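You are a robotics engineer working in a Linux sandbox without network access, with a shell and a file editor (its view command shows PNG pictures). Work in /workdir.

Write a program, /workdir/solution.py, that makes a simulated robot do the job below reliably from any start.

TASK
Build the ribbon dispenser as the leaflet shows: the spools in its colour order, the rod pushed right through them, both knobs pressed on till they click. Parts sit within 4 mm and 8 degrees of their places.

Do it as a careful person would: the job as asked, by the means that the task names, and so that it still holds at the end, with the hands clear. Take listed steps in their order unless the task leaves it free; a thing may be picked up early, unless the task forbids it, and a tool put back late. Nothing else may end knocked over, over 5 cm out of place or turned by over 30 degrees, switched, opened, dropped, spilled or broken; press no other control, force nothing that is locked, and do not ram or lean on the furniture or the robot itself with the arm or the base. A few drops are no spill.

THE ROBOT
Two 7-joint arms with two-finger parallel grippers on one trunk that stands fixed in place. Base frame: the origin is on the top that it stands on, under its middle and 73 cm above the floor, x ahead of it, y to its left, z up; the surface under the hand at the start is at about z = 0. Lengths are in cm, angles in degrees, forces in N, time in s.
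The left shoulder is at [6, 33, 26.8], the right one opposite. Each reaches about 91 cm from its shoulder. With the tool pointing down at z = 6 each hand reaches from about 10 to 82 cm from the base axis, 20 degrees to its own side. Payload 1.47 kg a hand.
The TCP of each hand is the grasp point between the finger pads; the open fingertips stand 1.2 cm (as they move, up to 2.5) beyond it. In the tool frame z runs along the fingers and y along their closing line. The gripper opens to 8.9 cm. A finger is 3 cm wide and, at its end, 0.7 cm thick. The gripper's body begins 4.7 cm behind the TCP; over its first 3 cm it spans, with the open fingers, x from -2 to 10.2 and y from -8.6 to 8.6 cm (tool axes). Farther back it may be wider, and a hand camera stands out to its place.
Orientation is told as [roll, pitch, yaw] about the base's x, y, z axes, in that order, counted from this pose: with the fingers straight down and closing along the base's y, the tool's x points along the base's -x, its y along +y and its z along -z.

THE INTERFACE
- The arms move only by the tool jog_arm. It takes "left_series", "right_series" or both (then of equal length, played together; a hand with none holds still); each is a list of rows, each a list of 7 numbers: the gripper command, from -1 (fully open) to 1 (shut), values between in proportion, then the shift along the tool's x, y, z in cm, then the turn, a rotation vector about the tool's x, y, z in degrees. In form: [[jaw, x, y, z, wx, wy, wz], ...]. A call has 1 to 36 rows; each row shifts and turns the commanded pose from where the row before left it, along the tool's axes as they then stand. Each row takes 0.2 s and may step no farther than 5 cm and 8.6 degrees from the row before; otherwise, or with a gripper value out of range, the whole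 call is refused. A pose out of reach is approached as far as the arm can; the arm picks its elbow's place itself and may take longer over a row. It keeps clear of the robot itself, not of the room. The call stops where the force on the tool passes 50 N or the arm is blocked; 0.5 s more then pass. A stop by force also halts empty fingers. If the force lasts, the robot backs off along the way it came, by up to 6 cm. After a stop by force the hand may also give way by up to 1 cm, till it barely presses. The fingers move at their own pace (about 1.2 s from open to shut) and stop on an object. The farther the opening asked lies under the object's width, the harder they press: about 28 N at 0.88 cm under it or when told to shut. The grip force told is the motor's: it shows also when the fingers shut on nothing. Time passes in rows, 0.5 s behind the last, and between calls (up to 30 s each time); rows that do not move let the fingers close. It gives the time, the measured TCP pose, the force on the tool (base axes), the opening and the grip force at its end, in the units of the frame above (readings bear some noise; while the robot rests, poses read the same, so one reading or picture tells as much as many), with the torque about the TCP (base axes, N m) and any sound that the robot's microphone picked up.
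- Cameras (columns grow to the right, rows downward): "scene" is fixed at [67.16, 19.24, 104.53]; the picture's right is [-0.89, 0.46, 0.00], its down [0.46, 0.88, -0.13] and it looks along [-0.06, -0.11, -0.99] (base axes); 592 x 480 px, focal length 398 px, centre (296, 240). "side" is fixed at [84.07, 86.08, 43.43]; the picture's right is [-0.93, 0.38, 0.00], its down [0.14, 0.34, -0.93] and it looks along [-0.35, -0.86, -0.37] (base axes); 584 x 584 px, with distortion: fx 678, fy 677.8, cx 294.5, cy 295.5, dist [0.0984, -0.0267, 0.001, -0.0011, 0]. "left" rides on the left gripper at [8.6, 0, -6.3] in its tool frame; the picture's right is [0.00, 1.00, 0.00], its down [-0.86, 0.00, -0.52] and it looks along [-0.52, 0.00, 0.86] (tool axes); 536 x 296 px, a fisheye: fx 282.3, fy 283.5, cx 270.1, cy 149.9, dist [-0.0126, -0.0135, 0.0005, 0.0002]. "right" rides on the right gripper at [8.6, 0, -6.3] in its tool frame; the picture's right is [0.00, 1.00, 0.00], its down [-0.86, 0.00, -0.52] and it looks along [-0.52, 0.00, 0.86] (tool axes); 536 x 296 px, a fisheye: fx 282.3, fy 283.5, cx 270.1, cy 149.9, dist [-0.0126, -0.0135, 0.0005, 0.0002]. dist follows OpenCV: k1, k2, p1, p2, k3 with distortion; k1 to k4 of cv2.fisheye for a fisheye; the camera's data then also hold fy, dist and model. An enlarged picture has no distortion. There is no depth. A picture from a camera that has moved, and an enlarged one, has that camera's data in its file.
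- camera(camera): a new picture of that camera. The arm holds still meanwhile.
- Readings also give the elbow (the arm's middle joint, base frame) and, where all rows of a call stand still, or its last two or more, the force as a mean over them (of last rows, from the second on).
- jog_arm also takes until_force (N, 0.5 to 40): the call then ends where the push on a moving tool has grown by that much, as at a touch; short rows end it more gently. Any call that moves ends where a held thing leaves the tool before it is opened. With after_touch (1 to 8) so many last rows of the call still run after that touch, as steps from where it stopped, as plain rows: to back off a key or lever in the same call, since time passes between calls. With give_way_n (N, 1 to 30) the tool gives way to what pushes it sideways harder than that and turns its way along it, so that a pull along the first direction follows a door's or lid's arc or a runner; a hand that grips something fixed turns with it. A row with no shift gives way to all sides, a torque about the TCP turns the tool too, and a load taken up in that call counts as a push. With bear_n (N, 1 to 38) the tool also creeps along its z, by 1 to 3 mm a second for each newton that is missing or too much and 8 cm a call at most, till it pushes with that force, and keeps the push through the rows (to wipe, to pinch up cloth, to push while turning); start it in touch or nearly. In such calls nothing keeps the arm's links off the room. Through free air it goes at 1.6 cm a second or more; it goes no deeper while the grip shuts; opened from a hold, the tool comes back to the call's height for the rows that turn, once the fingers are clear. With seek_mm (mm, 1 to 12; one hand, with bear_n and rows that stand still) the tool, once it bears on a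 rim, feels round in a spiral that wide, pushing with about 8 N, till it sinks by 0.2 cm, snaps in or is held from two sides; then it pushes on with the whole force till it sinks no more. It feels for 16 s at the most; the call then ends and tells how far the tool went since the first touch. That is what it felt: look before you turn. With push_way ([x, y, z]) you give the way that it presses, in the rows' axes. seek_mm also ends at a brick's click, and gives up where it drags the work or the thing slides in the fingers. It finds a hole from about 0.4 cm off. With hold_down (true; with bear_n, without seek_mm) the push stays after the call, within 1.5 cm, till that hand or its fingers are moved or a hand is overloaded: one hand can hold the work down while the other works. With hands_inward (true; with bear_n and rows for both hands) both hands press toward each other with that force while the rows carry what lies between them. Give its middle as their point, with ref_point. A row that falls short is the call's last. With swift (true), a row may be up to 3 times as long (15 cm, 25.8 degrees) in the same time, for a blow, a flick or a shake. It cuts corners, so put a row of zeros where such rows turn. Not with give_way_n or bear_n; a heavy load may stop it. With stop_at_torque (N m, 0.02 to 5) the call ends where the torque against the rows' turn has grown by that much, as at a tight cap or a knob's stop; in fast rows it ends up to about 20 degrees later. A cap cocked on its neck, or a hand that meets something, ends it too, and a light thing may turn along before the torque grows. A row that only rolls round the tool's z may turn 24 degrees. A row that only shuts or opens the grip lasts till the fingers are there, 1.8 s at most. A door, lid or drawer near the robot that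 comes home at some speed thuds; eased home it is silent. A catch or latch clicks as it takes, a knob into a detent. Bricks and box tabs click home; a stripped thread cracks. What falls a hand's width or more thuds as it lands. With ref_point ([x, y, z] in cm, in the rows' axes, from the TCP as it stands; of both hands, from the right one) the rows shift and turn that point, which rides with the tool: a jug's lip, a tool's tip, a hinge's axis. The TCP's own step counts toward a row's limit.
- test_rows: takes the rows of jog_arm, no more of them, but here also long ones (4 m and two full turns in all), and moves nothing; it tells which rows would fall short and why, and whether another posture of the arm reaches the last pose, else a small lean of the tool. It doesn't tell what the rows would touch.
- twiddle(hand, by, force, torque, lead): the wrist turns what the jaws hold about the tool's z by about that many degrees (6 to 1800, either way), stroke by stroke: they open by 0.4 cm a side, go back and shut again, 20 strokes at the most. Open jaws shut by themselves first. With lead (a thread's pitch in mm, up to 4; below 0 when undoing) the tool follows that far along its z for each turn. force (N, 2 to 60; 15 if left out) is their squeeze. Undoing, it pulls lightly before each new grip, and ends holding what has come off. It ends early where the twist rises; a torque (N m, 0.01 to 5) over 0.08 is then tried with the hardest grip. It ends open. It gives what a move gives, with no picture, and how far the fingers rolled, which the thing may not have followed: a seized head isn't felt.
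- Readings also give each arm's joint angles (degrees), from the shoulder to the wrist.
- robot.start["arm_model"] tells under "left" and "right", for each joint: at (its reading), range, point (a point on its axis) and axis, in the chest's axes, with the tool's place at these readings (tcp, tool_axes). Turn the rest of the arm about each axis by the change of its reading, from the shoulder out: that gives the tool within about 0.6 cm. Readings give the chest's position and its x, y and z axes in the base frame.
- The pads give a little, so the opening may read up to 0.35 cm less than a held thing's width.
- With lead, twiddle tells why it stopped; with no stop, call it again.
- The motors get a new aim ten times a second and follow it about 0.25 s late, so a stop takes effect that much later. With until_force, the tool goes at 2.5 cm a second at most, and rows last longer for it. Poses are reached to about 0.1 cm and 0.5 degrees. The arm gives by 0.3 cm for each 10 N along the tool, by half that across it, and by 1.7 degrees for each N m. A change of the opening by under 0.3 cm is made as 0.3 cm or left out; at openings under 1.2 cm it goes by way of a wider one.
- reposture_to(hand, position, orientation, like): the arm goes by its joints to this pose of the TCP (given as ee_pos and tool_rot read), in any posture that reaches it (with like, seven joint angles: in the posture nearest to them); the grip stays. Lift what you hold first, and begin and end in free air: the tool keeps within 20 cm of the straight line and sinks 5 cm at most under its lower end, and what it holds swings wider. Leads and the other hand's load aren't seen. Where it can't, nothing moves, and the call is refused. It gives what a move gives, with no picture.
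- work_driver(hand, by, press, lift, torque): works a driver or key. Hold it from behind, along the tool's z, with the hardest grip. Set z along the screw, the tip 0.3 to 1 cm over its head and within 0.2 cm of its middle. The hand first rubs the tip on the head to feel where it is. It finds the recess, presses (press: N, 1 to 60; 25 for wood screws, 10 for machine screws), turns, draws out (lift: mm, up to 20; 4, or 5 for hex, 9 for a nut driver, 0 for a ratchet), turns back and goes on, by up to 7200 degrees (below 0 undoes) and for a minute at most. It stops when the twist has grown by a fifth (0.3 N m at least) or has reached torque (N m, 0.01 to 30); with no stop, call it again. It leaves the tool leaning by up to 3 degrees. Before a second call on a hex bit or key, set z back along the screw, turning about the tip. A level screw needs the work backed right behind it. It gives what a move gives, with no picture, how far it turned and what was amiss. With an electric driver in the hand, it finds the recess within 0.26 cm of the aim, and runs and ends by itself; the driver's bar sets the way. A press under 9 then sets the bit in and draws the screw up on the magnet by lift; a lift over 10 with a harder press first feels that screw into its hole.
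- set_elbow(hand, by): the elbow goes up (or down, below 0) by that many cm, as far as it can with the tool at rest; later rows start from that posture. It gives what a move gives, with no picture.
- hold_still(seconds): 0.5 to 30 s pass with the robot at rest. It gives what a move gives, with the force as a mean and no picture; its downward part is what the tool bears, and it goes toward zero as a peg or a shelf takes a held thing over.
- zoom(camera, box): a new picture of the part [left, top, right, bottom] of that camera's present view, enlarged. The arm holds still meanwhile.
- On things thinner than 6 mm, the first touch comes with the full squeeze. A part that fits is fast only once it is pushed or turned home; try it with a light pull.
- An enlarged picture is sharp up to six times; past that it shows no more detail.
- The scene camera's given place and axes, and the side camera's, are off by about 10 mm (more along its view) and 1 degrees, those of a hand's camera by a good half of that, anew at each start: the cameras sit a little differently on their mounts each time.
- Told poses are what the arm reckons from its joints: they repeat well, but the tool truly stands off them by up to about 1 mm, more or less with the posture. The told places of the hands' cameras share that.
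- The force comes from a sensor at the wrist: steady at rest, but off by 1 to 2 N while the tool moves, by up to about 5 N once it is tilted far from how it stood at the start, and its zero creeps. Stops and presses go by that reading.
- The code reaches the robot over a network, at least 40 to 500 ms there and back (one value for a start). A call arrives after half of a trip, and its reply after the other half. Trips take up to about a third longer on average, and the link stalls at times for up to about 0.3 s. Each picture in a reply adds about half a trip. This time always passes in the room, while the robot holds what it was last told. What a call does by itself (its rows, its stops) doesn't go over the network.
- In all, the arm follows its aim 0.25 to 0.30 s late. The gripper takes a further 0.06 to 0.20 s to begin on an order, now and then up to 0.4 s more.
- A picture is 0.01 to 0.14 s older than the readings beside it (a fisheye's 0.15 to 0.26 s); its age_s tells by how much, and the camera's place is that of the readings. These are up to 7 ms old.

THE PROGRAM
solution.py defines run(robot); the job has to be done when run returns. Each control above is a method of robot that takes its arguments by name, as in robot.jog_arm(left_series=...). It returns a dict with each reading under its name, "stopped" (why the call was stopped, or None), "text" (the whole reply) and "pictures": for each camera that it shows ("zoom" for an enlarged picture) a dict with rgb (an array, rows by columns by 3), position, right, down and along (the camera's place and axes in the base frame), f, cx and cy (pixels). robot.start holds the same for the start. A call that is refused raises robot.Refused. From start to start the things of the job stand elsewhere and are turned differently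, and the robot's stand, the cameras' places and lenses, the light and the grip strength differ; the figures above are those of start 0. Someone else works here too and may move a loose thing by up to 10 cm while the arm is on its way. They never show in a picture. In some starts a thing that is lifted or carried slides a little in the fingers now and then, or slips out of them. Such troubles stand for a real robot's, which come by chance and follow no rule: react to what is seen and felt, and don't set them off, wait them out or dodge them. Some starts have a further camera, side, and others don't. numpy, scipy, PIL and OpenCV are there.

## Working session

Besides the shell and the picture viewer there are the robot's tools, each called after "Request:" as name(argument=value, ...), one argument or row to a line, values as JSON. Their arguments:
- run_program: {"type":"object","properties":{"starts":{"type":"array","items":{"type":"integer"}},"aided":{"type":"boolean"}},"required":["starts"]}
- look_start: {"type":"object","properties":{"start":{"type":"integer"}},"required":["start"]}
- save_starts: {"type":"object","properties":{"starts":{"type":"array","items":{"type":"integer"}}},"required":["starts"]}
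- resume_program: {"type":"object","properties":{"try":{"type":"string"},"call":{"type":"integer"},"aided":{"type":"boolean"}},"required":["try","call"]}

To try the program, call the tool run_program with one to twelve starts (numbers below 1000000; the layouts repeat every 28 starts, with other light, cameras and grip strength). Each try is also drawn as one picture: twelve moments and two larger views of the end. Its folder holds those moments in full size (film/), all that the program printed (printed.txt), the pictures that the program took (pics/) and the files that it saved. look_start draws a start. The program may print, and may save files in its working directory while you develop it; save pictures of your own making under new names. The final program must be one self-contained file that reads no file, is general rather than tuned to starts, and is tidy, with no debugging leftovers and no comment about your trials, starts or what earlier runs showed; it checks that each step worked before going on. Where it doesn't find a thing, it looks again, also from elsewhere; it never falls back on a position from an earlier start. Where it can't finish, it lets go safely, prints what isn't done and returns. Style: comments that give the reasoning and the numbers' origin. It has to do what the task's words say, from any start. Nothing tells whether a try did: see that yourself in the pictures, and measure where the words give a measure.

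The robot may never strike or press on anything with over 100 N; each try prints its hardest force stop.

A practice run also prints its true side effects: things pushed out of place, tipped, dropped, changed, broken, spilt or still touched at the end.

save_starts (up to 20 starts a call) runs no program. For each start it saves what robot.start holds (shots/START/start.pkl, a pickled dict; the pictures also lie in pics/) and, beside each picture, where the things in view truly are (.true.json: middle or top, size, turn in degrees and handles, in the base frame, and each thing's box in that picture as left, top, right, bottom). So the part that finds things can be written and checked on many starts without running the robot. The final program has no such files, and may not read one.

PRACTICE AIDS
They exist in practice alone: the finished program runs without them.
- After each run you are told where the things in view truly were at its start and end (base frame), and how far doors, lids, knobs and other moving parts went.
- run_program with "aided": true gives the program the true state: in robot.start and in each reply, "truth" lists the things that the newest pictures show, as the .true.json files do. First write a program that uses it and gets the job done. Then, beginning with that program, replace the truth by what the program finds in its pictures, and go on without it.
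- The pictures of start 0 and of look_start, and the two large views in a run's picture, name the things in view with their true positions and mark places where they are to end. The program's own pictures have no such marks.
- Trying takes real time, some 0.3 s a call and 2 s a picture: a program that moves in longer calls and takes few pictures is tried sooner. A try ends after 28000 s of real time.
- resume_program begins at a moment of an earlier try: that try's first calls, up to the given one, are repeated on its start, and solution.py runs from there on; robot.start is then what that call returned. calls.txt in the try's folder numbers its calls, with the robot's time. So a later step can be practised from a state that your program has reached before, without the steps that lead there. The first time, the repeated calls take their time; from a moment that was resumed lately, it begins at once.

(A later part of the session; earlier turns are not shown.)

View /tmp/s3.png

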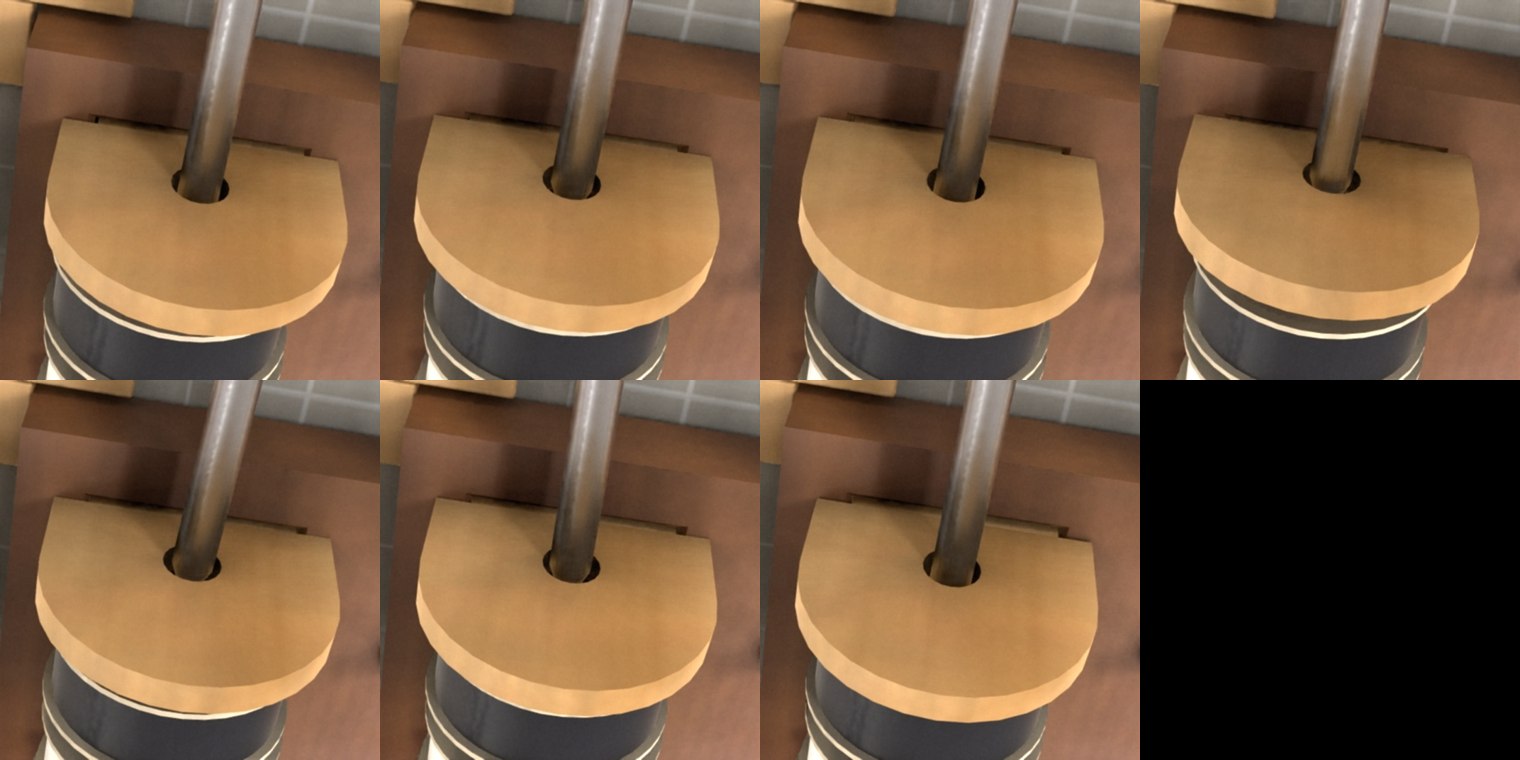

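```bash
cd /workdir; for d in runs/03[1-9]_* runs/025_* runs/023_* runs/021_* runs/018_*; do [ -f $d/log.txt ] && { n=$(grep -c '^ push' $d/log.txt); [ $n -gt 0 ] && { echo -n "$(basename $d) "; grep -E '^ push' $d/log.txt | head -7 | python3 -c "
import sys,re
o=[]
for l in sys.stdin:
    v=[float(x) for x in re.findall(r'-?\d+\.\d*(?:e-?\d+)?',l)]
    try: o.append('%s%.0f:%.1f'%('B' if 'True' in l else '',-v[4],(v[-3]**2+v[-2]**2)**.5))
    except: pass
print(' '.join(o))"; }; }; done; grep -v repost runs/029_*/log.txt | cut -c1-150 | head -50
```

```text
031_start1038 7:0.5 15:0.5 23:0.6 27:0.4 28:2.7
031_start1040 7:0.6 15:0.6 23:0.8 27:0.8 28:1.4
031_start1049 7:0.6 15:0.6 23:0.9 27:0.4 28:0.7
031_start1054 7:0.4 15:0.7 23:0.5 27:0.1 28:2.6
031_start1055 7:0.6 15:0.5 23:0.5 27:0.7 28:3.8
031_start1078 7:0.1 15:0.2 23:0.2 27:0.2 28:1.2
031_start1079 7:0.3 15:0.3 23:0.3 27:0.4 28:1.4
031_start1080 7:0.7 15:0.9 23:0.7 27:0.8 28:2.5
031_start1151 7:0.2 15:0.4 23:0.7 27:0.0 28:0.9
032_start2016 7:0.7 15:0.5 23:0.6 27:0.5 28:2.7
032_start2017 7:0.2 15:0.1 23:0.1 27:0.0 28:1.1
032_start2025 7:0.5 15:0.4 23:0.5 27:0.4 28:0.7
032_start2032 7:0.8 15:0.9 23:0.6 27:0.4 28:1.3
032_start2035 7:0.8 15:0.7 23:0.5 27:0.6 28:1.8
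032_start2043 7:0.5 15:0.5 23:0.6 27:0.3 28:2.1
035_start2018 7:0.2 15:0.6 24:0.5 27:0.4 28:1.2
035_start2019 7:0.8 15:0.8 23:0.6 27:0.8 28:0.1
035_start2020 7:0.4 15:0.4 23:0.6 27:0.6 28:1.2
035_start2021 B-1:1.4 7:0.4 15:0.3 23:0.3 27:0.3 28:1.9
035_start2031 7:0.4 15:0.7 23:0.7 27:1.0 28:1.2
035_start2042 7:0.3 15:0.4 23:0.5 27:0.6 28:0.9
035_start2054 7:0.4 15:0.8 23:0.8 27:1.1 28:0.7
035_start2061 7:0.1 15:0.5 23:0.4 27:1.1 27:0.7 27:0.7 27:1.0
035_start2089 7:0.4 15:0.6 23:0.4 27:0.1 28:0.5
035_start2117 7:0.4 15:0.5 23:0.4 27:0.9 28:3.3
037_start2803 7:0.6 15:0.7 23:0.5 27:0.5 28:1.5
037_start2806 7:0.4 15:0.7 23:0.5 27:0.5 28:2.9
037_start2807 7:0.8 15:0.6 23:0.7 27:0.8 28:1.0
037_start2808 7:0.4 15:0.4 24:0.4 27:0.1 28:0.9
037_start2811 7:0.3 15:0.4 23:0.3 27:0.6 28:0.3
037_start2812 7:0.9 15:0.4 23:0.9 27:0.7 28:1.6
037_start2813 7:0.7 15:1.1 24:0.8 27:1.0 28:0.9
037_start2817 7:0.2 15:0.5 23:0.1 B23:0.4 B5:1.1 7:0.4 15:0.1
037_start2831 7:1.0 15:1.1 23:0.8 27:1.4 28:0.4
039_start2801 7:0.4 15:0.5 23:0.5 27:0.4 28:0.3
039_start2818 B-1:0.5 B-1:0.8 B-1:0.6 B-1:0.7 B-1:0.4 B-1:0.2 7:0.5
039_start2820 7:0.4 15:0.4 23:0.2 27:0.1 28:1.1
039_start2821 7:0.5 15:0.8 24:0.7 27:0.6 28:3.0
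039_start2822 7:0.4 15:0.1 23:0.1 27:0.4 28:2.2
039_start2823 7:0.8 15:0.9 23:0.7 27:0.5 28:1.1
039_start2824 7:0.4 15:0.1 23:0.2 27:0.4 28:1.4
039_start2825 7:0.4 15:0.2 23:0.1 27:0.1 28:2.5
039_start2873 7:0.1 15:0.1 23:0.1 27:0.2 28:1.0
025_start1010 B1:0.8 B1:1.9 7:0.1 15:0.4 23:0.2 27:0.4 28:2.5
025_start1014 7:0.3 15:0.6 23:0.5 27:0.5 B28:1.7
025_start1017 7:0.4 15:0.4 24:0.5 27:0.6 B28:1.0
025_start1050 7:0.6 15:1.0 23:0.9 27:0.9 28:2.8
025_start1051 7:0.1 15:0.2 23:0.1 27:0.1 B28:0.8
025_start1052 7:0.8 15:0.6 23:1.0 B26:2.5 7:0.8 15:0.4 24:0.6
025_start1090 7:0.4 15:0.3 23:0.1 27:0.4 28:2.5
025_start1102 7:0.6 15:0.8 23:1.6 27:1.0 B28:1.2
025_start1123 7:0.3 15:0.6 23:1.2 B26:0.4 7:0.4 15:0.4 23:0.6
023_start1008 7:0.1 15:0.2 23:0.4 27:0.2 28:3.6
023_start1019 7:0.7 15:0.7 23:0.9 27:0.9 B28:1.3
023_start1021 7:0.9 15:0.4 23:0.4 27:0.4 B28:0.9
023_start1024 7:0.4 15:0.1 23:0.0 27:0.2 B28:1.2
023_start1026 7:1.1 15:0.7 24:1.1 27:0.9 B28:0.6
023_start1027 7:0.1 15:0.3 23:0.1 27:0.2 B28:0.3
023_start1074 7:0.5 15:0.4 23:0.4 27:0.4 B28:1.1
021_start1023 7:0.9 16:1.0 25:1.2 27:0.9 B28:1.6
021_start1030 7:0.9 16:0.6 25:0.8 27:1.0 B28:1.0
021_start1035 7:1.0 B10:2.0 B9:1.6 B9:1.5 B9:1.4 B9:0.7 B9:1.4
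021_start1046 7:0.2 16:0.2 25:0.7 B25:2.5 B25:1.0 B24:1.5 B23:0.7
021_start1062 7:0.6 16:0.6 25:0.7 27:0.4 B28:1.6 27:0.1 B27:1.7
021_start1067 7:0.8 16:0.6 25:0.9 27:1.0 B28:1.4 27:0.7 B28:2.2
018_start1015 7:0.8 16:0.3 25:0.2 27:0.4 B28:1.7
018_start1016 7:0.4 16:0.3 25:0.2 27:0.4 B28:0.3
018_start1034 7:0.4 16:0.1 25:0.5 27:0.4 B28:0.8
018_start1037 8:0.4 16:0.1 25:0.1 27:0.3 B28:0.9
```

```bash
cd /workdir; cat src/g_bench.py; sed -n '/^class Thing/,$p' src/b_shape.py; sed -n '128,169p' src/c_kit.py
```

```text
# --------------------------------------------------------------------------------------------------
# The bench: what stands where, and how the hands get about among it
# --------------------------------------------------------------------------------------------------

PARK_HEIGHT = 38     # the fingertips then clear the leaflet's top edge, 26 cm up, by a hand's width
PARK_SPOTS = {"left": (42, 17), "right": (42, -17)}  # from the shoulders
LIGHT_TOUCH = 4      # N: above the sensor's error in motion, below the 6 N at which the mat begins to slide
LINK_RADIUS = 5.3    # of the arm's links and joints
SWIVELS = spread(45, 15)  # of the elbow, out of its highest place
# The upper arm's root is thicker and bulges towards the trunk: balls, by their offset, their place along it and radius.
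ARM_ROOT = np.array([(4, 0, 6.75), (4, 3, 6.75), (4, 6, 6.75), (3, 9, 6.9), (2, 12, 6.4), (0, 7, 6.3), (0, 10, 6.3)])


class Bench:
    def __init__(self, robot):
        self.robot = robot
        self.hands = [Hand(robot, side) for side in ("left", "right")]
        self.away = set()  # the parked hands
        self.base, self.ground, self.leaflet, self.holders, self.parts = Thing(BASE, None), [], [], [], []

    def things(self, *but):
        return [thing for thing in [self.base, *self.leaflet, *self.holders, *self.parts]
                if thing.frame is not None and thing not in but]

    def move_base(self, change):
        """The base has turned out to lie elsewhere; so then does the mat, with all that is on it."""
        for thing in self.ground + self.things(*self.leaflet):
            thing.frame = change @ thing.frame
        for hand in self.hands:
            hand.base = change @ hand.base

    def nearest_hand(self, point):
        return min(self.hands, key=lambda hand: np.linalg.norm(point - hand.shoulder))

    def yaws(self, *turns):
        """Headings that are counted from the base's."""
        return heading(self.base.frame[:3, 0]) + np.array(turns)

    # ---- Room to move

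    def room(self, tool, opening, *but):
        """How near the gripper comes to anything."""
        skin = apply(tool, gripper_shape(round(opening, 1)).skin)
        return min((thing.distance(skin) for thing in self.ground + self.things(*but)), default=2)

    def elbow_room(self, hand, tool, swivel):
        """How near the arm beyond its root comes to the leaflet, the one tall thing on the bench; 2 cm are ample."""
        spine = hand.posture(tool, swivel)
        if spine is None:
            return -LINK_RADIUS
        points = np.vstack(np.linspace(spine[:-1], spine[1:], 20))
        points = points[np.linalg.norm(points - hand.shoulder, axis=1) > 9]
        return min((thing.distance(points, LINK_RADIUS + 2) - LINK_RADIUS for thing in self.leaflet), default=2)

    def arm_room(self, hand, tool, swivel):
        """The same with the arm's root, which may be within a few mm of the leaflet's corner all the time."""
        spine, room = hand.posture(tool, swivel), self.elbow_room(hand, tool, swivel)
        if spine is None:
            return room
        upper = unit(spine[1] - spine[0])
        inward = unit(np.cross(Z, upper)) * np.sign(hand.shoulder[1] * hand.lean_back(spine))
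        balls = spine[0] + ARM_ROOT[:, :2] @ [inward, upper]
        return min([room, *[(thing.distances(balls) - ARM_ROOT[:, 2]).min() for thing in self.leaflet]])

    def arm_fits(self, hand, tool):
        return any(self.elbow_room(hand, tool, swivel) > 0.6 for swivel in sorted(SWIVELS, key=abs))

    def strays(self, tool):
        """Whether the gripper is where unknown things may stand."""
        skin = apply(tool, gripper_shape(FULL_OPENING).skin)
        return bool(self.ground) and Thing(UNCHARTED, self.base.frame).distance(skin) < 1

    def passes(self, hand, tool):
        if hand.load:  # with room for it to slide down in the fingers by 1 cm, or to tip by 14 degrees
            skin = apply(tool @ hand.load.frame, hand.load.shape.skin)
            skin[:, 2] -= np.maximum(np.linalg.norm(skin - tool[:3, 3], axis=1) / 4, 1)
            if min(thing.distance(skin) for thing in self.ground + self.things()) < 0.7:
                return False
        return (hand.keeps_off_wall(tool, 13) and self.room(tool, max(hand.width, hand.opening)) > 1.0
                and not self.strays(tool) and self.arm_fits(hand, tool))

    def route(self, hand, target):
        """Up, across and down again, no higher than it takes to clear everything; None if no height does."""
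        for height in np.arange(min(hand.tool[2, 3], target[2, 3]), PARK_HEIGHT + 5):
            start, end = (hand.raised(tool, height) for tool in (hand.tool, target))
            way = hand.between(start, end, 1.5)
            stops = [start, *[hand.raised(tool, 0) for tool in way[5:-3:6]], end]
            if all(self.passes(hand, tool) for leg in zip(stops, stops[1:]) for tool in hand.between(*leg, 1.5)):
                return stops
        return None

    def follow(self, hand, targets, then=None):
        """Moves through the targets in stretches, between which the elbow is put in order.

        Left to itself it wanders, in the end to the wall behind. So it is kept straight up or, where the upper
        arm may graze the leaflet on the way or at the pose that it is then to take, steered step by step.
        """
        poses, done = hand.path(targets, 3.5), 0
        tools = [*poses, poses[-1] if then is None else then]
        rooms = np.array([[self.arm_room(hand, tool, swivel) for swivel in SWIVELS] for tool in tools])
        tight = (rooms.min(1) < 1) & [hand.keeps_off_wall(tool, -6) for tool in tools]  # an upright arm can't swivel
        for index, steer in enumerate(tight[1:]):
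            if index > done and (steer or index in (done + 9, len(poses) - 1)):
                stretch, done = poses[done + 1:index + 1], index
                if not any(map(self.strays, stretch)):
                    hand.move(*stretch, step=2.0 if hand.load else 3.6)
                elif hand.feel(*stretch, force=LIGHT_TOUCH + 1, step=0.5):
                    raise Mishap(f"the {hand.side} hand met something")
            if steer:
                self.steer_elbow(hand, rooms[index], rooms[index + 1:][tight[index + 1:]].min(0))
            elif index == done and not tight[index] and self.passes(hand, hand.tool):
                hand.untwist()

    def steer_elbow(self, hand, here, ahead):
        """To the swivel with the most room, ahead and on the elbow's way to it; of equal ones a near, small one."""
        now = hand.swivel()
        on_the_way = [here[(SWIVELS - now) * (SWIVELS - swivel) <= 0].min() for swivel in SWIVELS]
        effort = (abs(SWIVELS - now) + 2 * abs(SWIVELS)) / 600 + abs(SWIVELS) * list(map(hand.turns_root_back, SWIVELS))
        hand.swing_elbow(SWIVELS[np.argmax(np.minimum(ahead, on_the_way) - effort)])

    def travel(self, hand, target, then=None, alone=True):
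        """Brings the hand to the target; unless it is a helper, the other hand makes way first."""
        for other in self.hands:
            if alone and other is not hand:
                self.park(other)
        ends = self.route(hand, target)
        if ends is None:
            raise Mishap(f"no free way for the {hand.side} hand")
        self.away.discard(hand)
        self.follow(hand, [*ends, target], then)

    def park(self, hand):
        """Out to its own side, clear of the other arm and of the scene camera's view, with the upper arm upright."""
        if hand not in self.away:
            target = shift(*hand.shoulder[:2] + PARK_SPOTS[hand.side], PARK_HEIGHT) @ FINGERS_DOWN
            ends = self.route(hand, target) if self.leaflet else None
            self.follow(hand, ends or [shift(z=PARK_HEIGHT - hand.tool[2, 3]) @ hand.tool, target])
            self.away.add(hand)

    def go_and_see(self, hand, point, yaws, pitches, distance, alone=True):
        """Takes the first of these stands that has room, with the point in the middle of the picture. False if none."""
        for pitch, yaw in itertools.product(pitches, yaws):
            tool = turn(Z, yaw) @ turn(Y, pitch) @ FINGERS_DOWN
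            tool = pose(point - apply(tool @ hand.mount, distance * Z), tool[:3, :3])
            hand.opening = FULL_OPENING
            if hand.reaches(tool) and self.arm_fits(hand, tool) and self.room(tool, FULL_OPENING) > 1.5:
                if self.route(hand, tool):
                    self.travel(hand, tool, alone=alone)
                    return True
        return False

    # ---- The hands' cameras

    def calibrate(self, hand):
        """Finds how the camera sits on its mount, and the base's exact pose, from views of the base all round."""
        fits, hand.base, hand.mount = [], self.base.frame, hand.told_mount
        for y, roll, pitch, distance in ((6, 0, -10, 27), (8, 0, 0, 19), (8, -80, 0, 19), (-6, -40, -20, 19),
                                         (-6, 70, 0, 19), (8, 60, 20, 19), (10, 110, 0, 21), (10, -30, -20, 21)):
            spot = apply(hand.base, (1.5, y, 0))
            if len(fits) == 6 or not self.go_and_see(hand, spot, [hand.bearing(pose(spot)) + roll], [pitch], distance):
                continue
            view = hand.look(apply(hand.base, grid((-4, 7), (y - 7, y + 7), [0])) if fits else None)
            view.grey = hand.grey = mat_hue(view, hand.base)
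            # The scene camera is up to 4 cm off; a hand's views disagree by up to 2 cm till they are reconciled.
            fit = self.fit_base(view, hand.base, (4.5, 2.2, 2.2, 1.0)[min(len(fits), 3)])
            log(' view', fit.quality, difference(pose(), fit.frame), difference(hand.base, fit.frame)[:3])
            if fit.quality > 0.45:
                fits.append(fit)
                hand.base = pose(fit.point) @ turn(Z, heading(fit.frame[:3, 0]))
                fits = self.reconcile(hand, fits) if len(fits) > 2 else fits
        if len(fits) > 3:  # pictures tell the height to 3 mm only
            fits = self.reconcile(hand, fits, height=self.touch(hand, apply(hand.base, (4.0, 3.0, 0))))
        log('calib', hand.side, np.r_[difference(hand.told_mount, hand.mount), hand.base[:2, 3], heading(hand.base[:3, 0])].round(3).tolist(), hand.base[2, 3], [round(float(f.quality), 2) for f in fits])
        if sum(fit.quality > 0.55 for fit in fits) < 4:
            raise Mishap(f"the {hand.side} camera's views of the base don't agree")
        for thing in [self.base, *self.ground]:
            thing.frame = hand.base

    def fit_base(self, view, guess, reach):
        """The base within reach cm of the guess. It fits nearly as well one pocket or one chamfer's width aside."""
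        slack, step = (1, 1, 1, 1, 1, 2), max(reach / 15, 0.2)
        fit = best_fit(BASE, [guess @ turn(Z, spin) for spin in spread(reach / 1.5, 1.5)],
                       grid(spread(reach, step), spread(reach, step), spread(reach / 1.5, 2.5 * step)),
                       [view], slack, self.leaflet, blur=0.2)
        fit = max((Fit(BASE, fit.frame @ shift(y=aside), [view], slack, self.leaflet)
                   for aside in spread(reach + 1, POCKET_PITCH)), key=lambda fit: fit.quality)
        for _ in range(2):
            offsets = grid(*[spread(0.3, 0.05)] * 2, spread(0.3, 0.15)) @ view.camera[:3, :3].T
            fit = max(fit, best_fit(BASE, [fit.frame], offsets, [view], slack, self.leaflet, blur=0.04),
                      key=lambda fit: fit.quality)
        return fit

    def reconcile(self, hand, fits, height=None):
        """Sets the camera's mount and the base's pose so that all these fits agree; gives them as they then are."""
        def misses(values):
            hand.mount = hand.told_mount @ nudge(values[:6])
            hand.base = shift(*values[6:8], values[8] if height is None else height) @ turn(Z, values[9])
            residuals = [values[:6]]
            for view, local, pixels, normals, weights, _ in (match for fit in fits for match in fit.matches):
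                view.camera = view.tool @ hand.mount
                residuals.append(weights * ((view.project(apply(hand.base, local)) - pixels) * normals).sum(1))
            return np.concatenate(residuals)

        views = [match[0] for fit in fits for match in fit.matches]
        values = np.r_[difference(hand.told_mount, hand.mount), hand.base[:3, 3], heading(hand.base[:3, 0])]
        for _ in range(3):  # with the views in agreement, edges that lie close together are told apart anew
            values = least_squares(misses, values, loss="soft_l1", f_scale=1.0).x
            misses(values)
            fits = [Fit(BASE, hand.base, [view], (0.003, 0.003, 0.003, 0.01, 0.01, 0.01), self.leaflet, reach=0.06)
                    for view in views]
        return fits

    def touch(self, hand, spot):
        """The height of the surface near the spot, as the fingertips feel it."""
        hand.opening = 1.8
        tool = pose(spot + fingertip(hand.opening) * Z) @ turn(Z, heading(spot - hand.shoulder)) @ FINGERS_DOWN
        self.travel(hand, shift(z=2) @ tool)
        if not hand.feel(shift(z=-2) @ tool, force=4, step=0.15):
            raise Mishap(f"the {hand.side} hand doesn't feel the base")
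        height = hand.tool[2, 3] - fingertip(hand.width)
        hand.move(shift(z=4) @ tool)
        return height
class Thing:
    """A shape at a pose."""

    def __init__(self, shape, frame):
        self.shape, self.frame = shape, frame

    @property
    def point(self):
        return self.frame[:3, 3]

    def distances(self, points):
        local = apply(inverse(self.frame), points)
        return np.min([solid.distance(local) for solid in self.shape.solids], axis=0)

    def distance(self, points, upto=2.0):
        """How near the nearest of the points comes, if nearer than upto."""
        bounds = self.shape.bounds
        near = points[(np.abs(apply(inverse(self.frame), points) - bounds.centre) < bounds.half + upto).all(1)]
        return min(upto, self.distances(near).min()) if len(near) else upto

    def hides(self, points, eye):
        back = inverse(self.frame)
        local, eye = apply(back, points), apply(back, eye)
        hidden = self.shape.bounds.hides(local, eye)
        if hidden.any():
            hidden[hidden] = np.any([solid.hides(local[hidden], eye) for solid in self.shape.solids], axis=0)
        return hidden

    def __init__(self, blocks, part, slots, bare, sweep=180):
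        self.shape, self.filled, self.part, self.slots = Shape(0.15), Shape(), part, slots
        self.sweep = sweep  # the turn after which it looks the same again
        for low, high in blocks:
            self.shape.block(low, high)
        for shape, offset in [(self.shape, 0 * Z), *[(part, slot) for slot in slots]]:
            self.filled.include(shape, offset)
        self.filled.paint, self.filled.painted = "beech", bare


RACK = Holder([((-2.9, -10.5, 0), (2.9, 10.5, 1.4))], SPOOL, grid([0], spread(8.4, 4.2), [1.4 + AXLE_Z]),
              grid((-2.4, 2.4), (-10.1, -6.3, -2.1, 2.1, 6.3, 10.1), [1.4]))
PLATE_STAND = Holder([((-2.95, -6, 0), (2.95, 6, 2))], PLATE, grid([0], (-3, 3), [2 + AXLE_Z]),
                     grid((-2.2, 2.2), (-5.3, -1.5, 1.5, 5.3), [2]))
ROD_RESTS = Holder([((x, y - 0.6, 0), (x + 0.85, y + 0.6, 2.3)) for x in (-1.3, 0.45) for y in (-7.85, 7.85)], ROD,
                   grid([0], [13.9], [2]), grid((-0.9, 0.9), (-7.85, 7.85), [2.3]), sweep=360)


def leaflet_shape():
    """An A3 board, origin in its middle, x out of its face, z to its title: its outline and its three dark drawings."""
    shape = Shape(0.5)
    for outline in (((-21, -14.85), (21, -14.85), (21, 14.85), (-21, 14.85), (-21, -14.85)),
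                    ((1.0, -7.3), (18.7, -7.3), (18.7, -13.4), (1.0, -13.4), (1.0, -7.3)),
                    ((-20.2, 6.7), (-11.7, 4.9), (-10.7, 7.1), (-19.2, 8.75), (-20.2, 6.7)),
                    ((-16.7, -7.9), (-18.2, -10.9), (-4.1, -13.9), (-2.9, -11.3))):
        shape.lines(*[(0, y, z) for y, z in outline])
    return shape.solid((-0.5, -21, -14.85), (0, 21, 14.85))


LEAFLET = leaflet_shape()
LEAFLET_INK = np.array([(0, y, z) for y, z in (
    (2.5, -9), (6, -12), (10, -9), (14, -12), (17.5, -9), (-16, -9.5), (-12, -10.5), (-8, -11), (-5, -12),
    (-18, 7.3), (-13, 6.3), (5, 7.5), (15.5, 7.5), (-5, 7.5))])
LEAFLET_PAPER = np.array([(0, y, z) for y, z in (
    (-19, -13.3), (-14.5, -13.6), (-0.8, -12.5), (-0.8, -8.5), (-6, -6.8), (-19.5, -6.5), (12, -5), (18, -5.5),
    (-15, 10.5), (-18, 4.2), (-8.7, 8.5), (1, 9.3), (12, 9.3), (-14, 2), (-5, 2), (4, 2), (14, 2), (20, -13.5))])
LEAFLET_SPOOLS = [(0, 3.4 + 1.44 * place, -9.55) for place in range(10)]  # in its drawing from above
# The board leans back by 30 degrees on a flat foot, with a rib between the two.
LEAFLET_FOOT = Shape().block((-20, -21, -0.3), (0, 21, 0.2)).solid((-18, -0.5, 0), (-7, 0.5, 12))
LEAFLET_TO_FOOT = shift(z=-14.85) @ turn(Y, 30)
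LEAFLET_UPRIGHT, LEAFLET_FALLEN = shift(z=13.2) @ turn(Y, -30), shift(z=11) @ turn(Y, -134)  # over the table
```

```bash
cd /workdir && cat src/f_plan.py; sed -n '/def set_opening/,$p' src/e_hand.py | head -40; cat ed.py
```

```text
# --------------------------------------------------------------------------------------------------
# The kinds of part: how each may lie, and how it can be held
# --------------------------------------------------------------------------------------------------

@dataclasses.dataclass(eq=False)
class Grasp:
    tool: np.ndarray  # in the part's axes
    width: float
    cost: float


@dataclasses.dataclass(eq=False)
class Kind:
    shape: Shape
    flips: list        # half turns that leave the part as it was
    spin_axis: object  # the axis about which it is round, if any
    rests: list        # how it may lie on a flat top
    leanings: list     # how it may lie against something
    grasps: list
    hover: float       # how far over its place it hangs for the last look: just clear of what it goes in or on
    caught: float      # from this height down, its place holds it from all sides


def across(point, width, lean, beside, below, cost=0.0):
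    """From above, closing along the part's x and leaning towards +y; with the camera to the -y and the +y side.

    The corners of the 3 cm pads reach by beside to the -y side of the point, and by below under it.
    """
    tip = np.add(point, (0, 1.5 * np.cos(np.radians(lean)) - beside, 1.5 * np.sin(np.radians(lean)) - below))
    tool = pose(tip) @ turn(X, -lean) @ shift(z=fingertip(width))
    return [Grasp(tool @ turn(Z, side) @ FINGERS_DOWN, width, cost) for side in (-90, 90)]


def grasps(point, width, *ways):
    return [grasp for way in ways for grasp in across(point, width, *way)]


def lengthwise(point, length, depth):
    """For a part that lies on its -y side: from straight above, closing along its z."""
    return [Grasp(pose(point) @ turn(Y, 90) @ grasp.tool, length, 3) for grasp in across(0 * Z, length, 90, depth, 1.5)]


def half_turns(*axes):
    return [np.eye(4)] + [turn(axis, 180) for axis in axes]


def all_round(height, tilts, step, sweep=360, spins=(0,)):
    return [turn(Z, yaw) @ shift(z=height) @ turn(X, tilt) @ turn(Y, spin)
            for tilt in tilts for spin in spins for yaw in np.arange(0, sweep, step)]


# Spools stand 0.56 cm apart, too near for a finger, so they go in by their rims. The pads end short of the
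# neighbour, 1.46 cm aside, and of the base, 1.5 cm below. Leaning grasps reach farther. Those that end within the
# part's own thickness take it off a flat top after a fall: to stand it up or, from straight above, to lay it elsewhere.
SPOOLS = Kind(
    SPOOL, half_turns(Z), Y, all_round(0.9, [90], 360) + all_round(2.5, [0], 10, 180),
    all_round(2.2, range(15, 90, 15), 15),
    grasps((0, 0, 0), 5.0, (0, 1.1, 0.85), (15, 1.15, 1.2), (30, 1.2, 1.25), (42, 1.2, 1.25, 1), (42, 2.0, 1.0),
           (55, 2.0, 1.0), (32, 0.7, 1.25, 2), (42, 0.7, 1.25, 4), (65, 0.6, 1.4, 1), (90, 0.65, 1.5), (90, 0, 1.5, 3)),
    hover=1.6, caught=0.6)
# Plates stand as near to the spools, so they too are held by their edges.
PLATES = Kind(
    PLATE, half_turns(Z), None, all_round(0.3, [90], 10) + all_round(3.5, [0], 10, 180),
    all_round(1.5, (45, 70), 15, spins=range(0, 360, 30)),
    grasps((0, 0, 0), 5.6, (0, 0.9, 1.1), (20, 1.2, 1.25), (35, 1.6, 1.25), (32, 0.12, 1.3, 2), (42, 0.12, 1.3, 4),
           (90, 0.12, 1.5)) + lengthwise((0, 0, 0.15), 6.3, 0.12), hover=2.0, caught=0.9)
# The pads stay 0.4 cm behind the handle's face, so that it can go right up to the plate. Flush with its end instead,
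# they can take it from where it has fallen and lay it back on its rests.
RODS = Kind(
    ROD, half_turns(), Y, all_round(0.9, [1.1], 1.5), all_round(2, (-10, -5, 5, 10), 1.5),
    grasps((0, 1.9, 0), 1.8, (0, 1.5, 1.15), (0, 1.5, 0.65, 1), (0, 2.6, 0.65, 3)), hover=1.0, caught=0.4)
# The bar is held off its middle, so that the camera looks down on one of its holes.
BARS = Kind(
    BAR, half_turns(X, Y, Z), None, all_round(0.5, [0], 2, 180) + all_round(0.8, [0], 2, 180, [90]),
    all_round(1.5, (6, 12), 2, spins=(0, 90)),
    [across((0, y, 0), 1.6, 0, 1.5, 0.3, cost)[1] for y, cost in ((3.5, 0), (6, 4))], hover=2.4, caught=1.2)
KNOBS = Kind(
    KNOB, half_turns(), Z, [pose()] + all_round(0.9, [90], 15) + all_round(1.7, [180], 360),
    all_round(1, (40, 140), 30),
    grasps((0, 0, 0.7), 1.8, (0, 1.5, 0.45), (32, 0.7, 1.05, 2), (42, 0.7, 1.2, 4), (90, 0.65, 1.5))[1:]
    + lengthwise((0, 0, 0.85), 1.7, 0.65), hover=1.4, caught=0.52)


class Part(Thing):
    """Its frame is None while it is held or lost.

    In the base's axes are its seat, its home, where it first lay, and the side from which its seat is best seen.
    """

    def __init__(self, kind, name, seat, open_side, paint=None):
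        super().__init__(kind.shape, None)
        self.kind, self.name, self.seat, self.open_side, self.home = kind, name, seat, open_side, None
        self.paint, self.done = paint or kind.shape.paint, False

    def alike(self, frame):
        """The poses that leave the part looking the same as in this one."""
        frames, axis = [frame @ flip for flip in self.kind.flips], self.kind.spin_axis
        if axis is None:
            return frames
        if axis is Y:  # count the spins from the one that has z on top
            frames = [frame @ turn(Y, np.degrees(np.arctan2(frame[2, 0], frame[2, 2]))) for frame in frames]
        return [frame @ turn(axis, spin) for frame in frames for spin in range(0, 360, 5 if axis is Y else 15)]

    def nearest_alike(self, frame, other):
        """Of the poses alike to frame, the one that is turned least from the other."""
        frames, axis = [frame @ flip for flip in self.kind.flips], self.kind.spin_axis
        if axis is not None:
            frames = [pose(frame[:3, 3]) @ swing(other[:3, :3] @ axis, frame[:3, :3] @ axis) @ pose(axes=other[:3, :3])
                      for frame in frames]
        return min(frames, key=lambda frame: apart(frame, other)[1])

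    def off(self, frame, goal):
        """How far any of its painted points lies beside its place at the goal, and how far over it."""
        offsets = apply(frame, self.shape.painted) - apply(self.nearest_alike(goal, frame), self.shape.painted)
        return np.linalg.norm(offsets[:, :2], axis=1).max(), offsets[:, 2].max()


def parts_in_order(colours):
    """The leaflet's steps: the spools one after the other, the end plates, the rod, the guide bar, the knobs."""
    ends = ((-1, "first"), (1, "second"))
    return [*[Part(SPOOLS, f"{colour} spool", shift(0, (place - 4.5) * POCKET_PITCH, AXLE_Z), Y, colour)
              for place, colour in enumerate(colours)],
            *[Part(PLATES, f"{name} end plate", shift(0, end * SLOT_Y, AXLE_Z), end * Y) for end, name in ends],
            Part(RODS, "rod", shift(0, SLOT_Y + 0.3, AXLE_Z), -Y),
            Part(BARS, "guide bar", shift(PIN_X, 0, COLLAR + 0.5), X),
            *[Part(KNOBS, f"{name} knob", shift(PIN_X, end * PIN_Y, COLLAR + 1), X) for end, name in ends]]
    def set_opening(self, opening):
        self.opening = opening
        self.jog(np.zeros((3, 6)))

    # ---- Looking

    def look(self, points=None):
        """The camera's whole view, or an enlarged one round the points."""
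        self.read(self.robot.hold_still(seconds=0.5))  # a picture is up to 0.26 s older than its readings
        if points is None:
            picture = self.robot.camera(camera=self.side)["pictures"][self.side]
        else:
            local = apply(inverse(self.tool @ self.mount), points)
            local[:, 2] = np.maximum(local[:, 2], 0.1)
            box = square_round(lens_pixels(self.lens, local), self.lens)
            picture = self.robot.zoom(camera=self.side, box=box)["pictures"]["zoom"]
        # The camera's axes are told more finely than the tool's angles.
        self.tool = pose(self.tool[:3, 3], (told_camera(picture) @ inverse(self.told_mount))[:3, :3])
        fingers = Thing(finger_screen(round(self.width, 1)), self.tool)
        return View(picture, self.tool @ self.mount, self.tool, [fingers], self.grey)


def square_round(pixels, picture):
    """A square box within the picture round those pixels that it holds, for six times enlargement at most."""
    size = np.array(picture["rgb"].shape[1::-1])
    pixels = np.clip(pixels, 0, size)
    half = np.clip(np.ptp(pixels, axis=0).max() / 2 + 4, size.max() / 12, size.min() / 2)
    middle = np.clip((pixels.min(0) + pixels.max(0)) / 2, half, size - half)
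    return [int(value) for value in (*(middle - half), *(middle + half))]
def sub(f,a,b):
    f='/workdir/src/'+f; s=open(f).read(); assert s.count(a)==1,(f,a,s.count(a)); open(f,'w').write(s.replace(a,b))
def span(f,a,b,new):
    f='/workdir/src/'+f; s=open(f).read(); i=s.index(a); j=s.index(b,i+1) if b else len(s); open(f,'w').write(s[:i]+new+s[j:])
```

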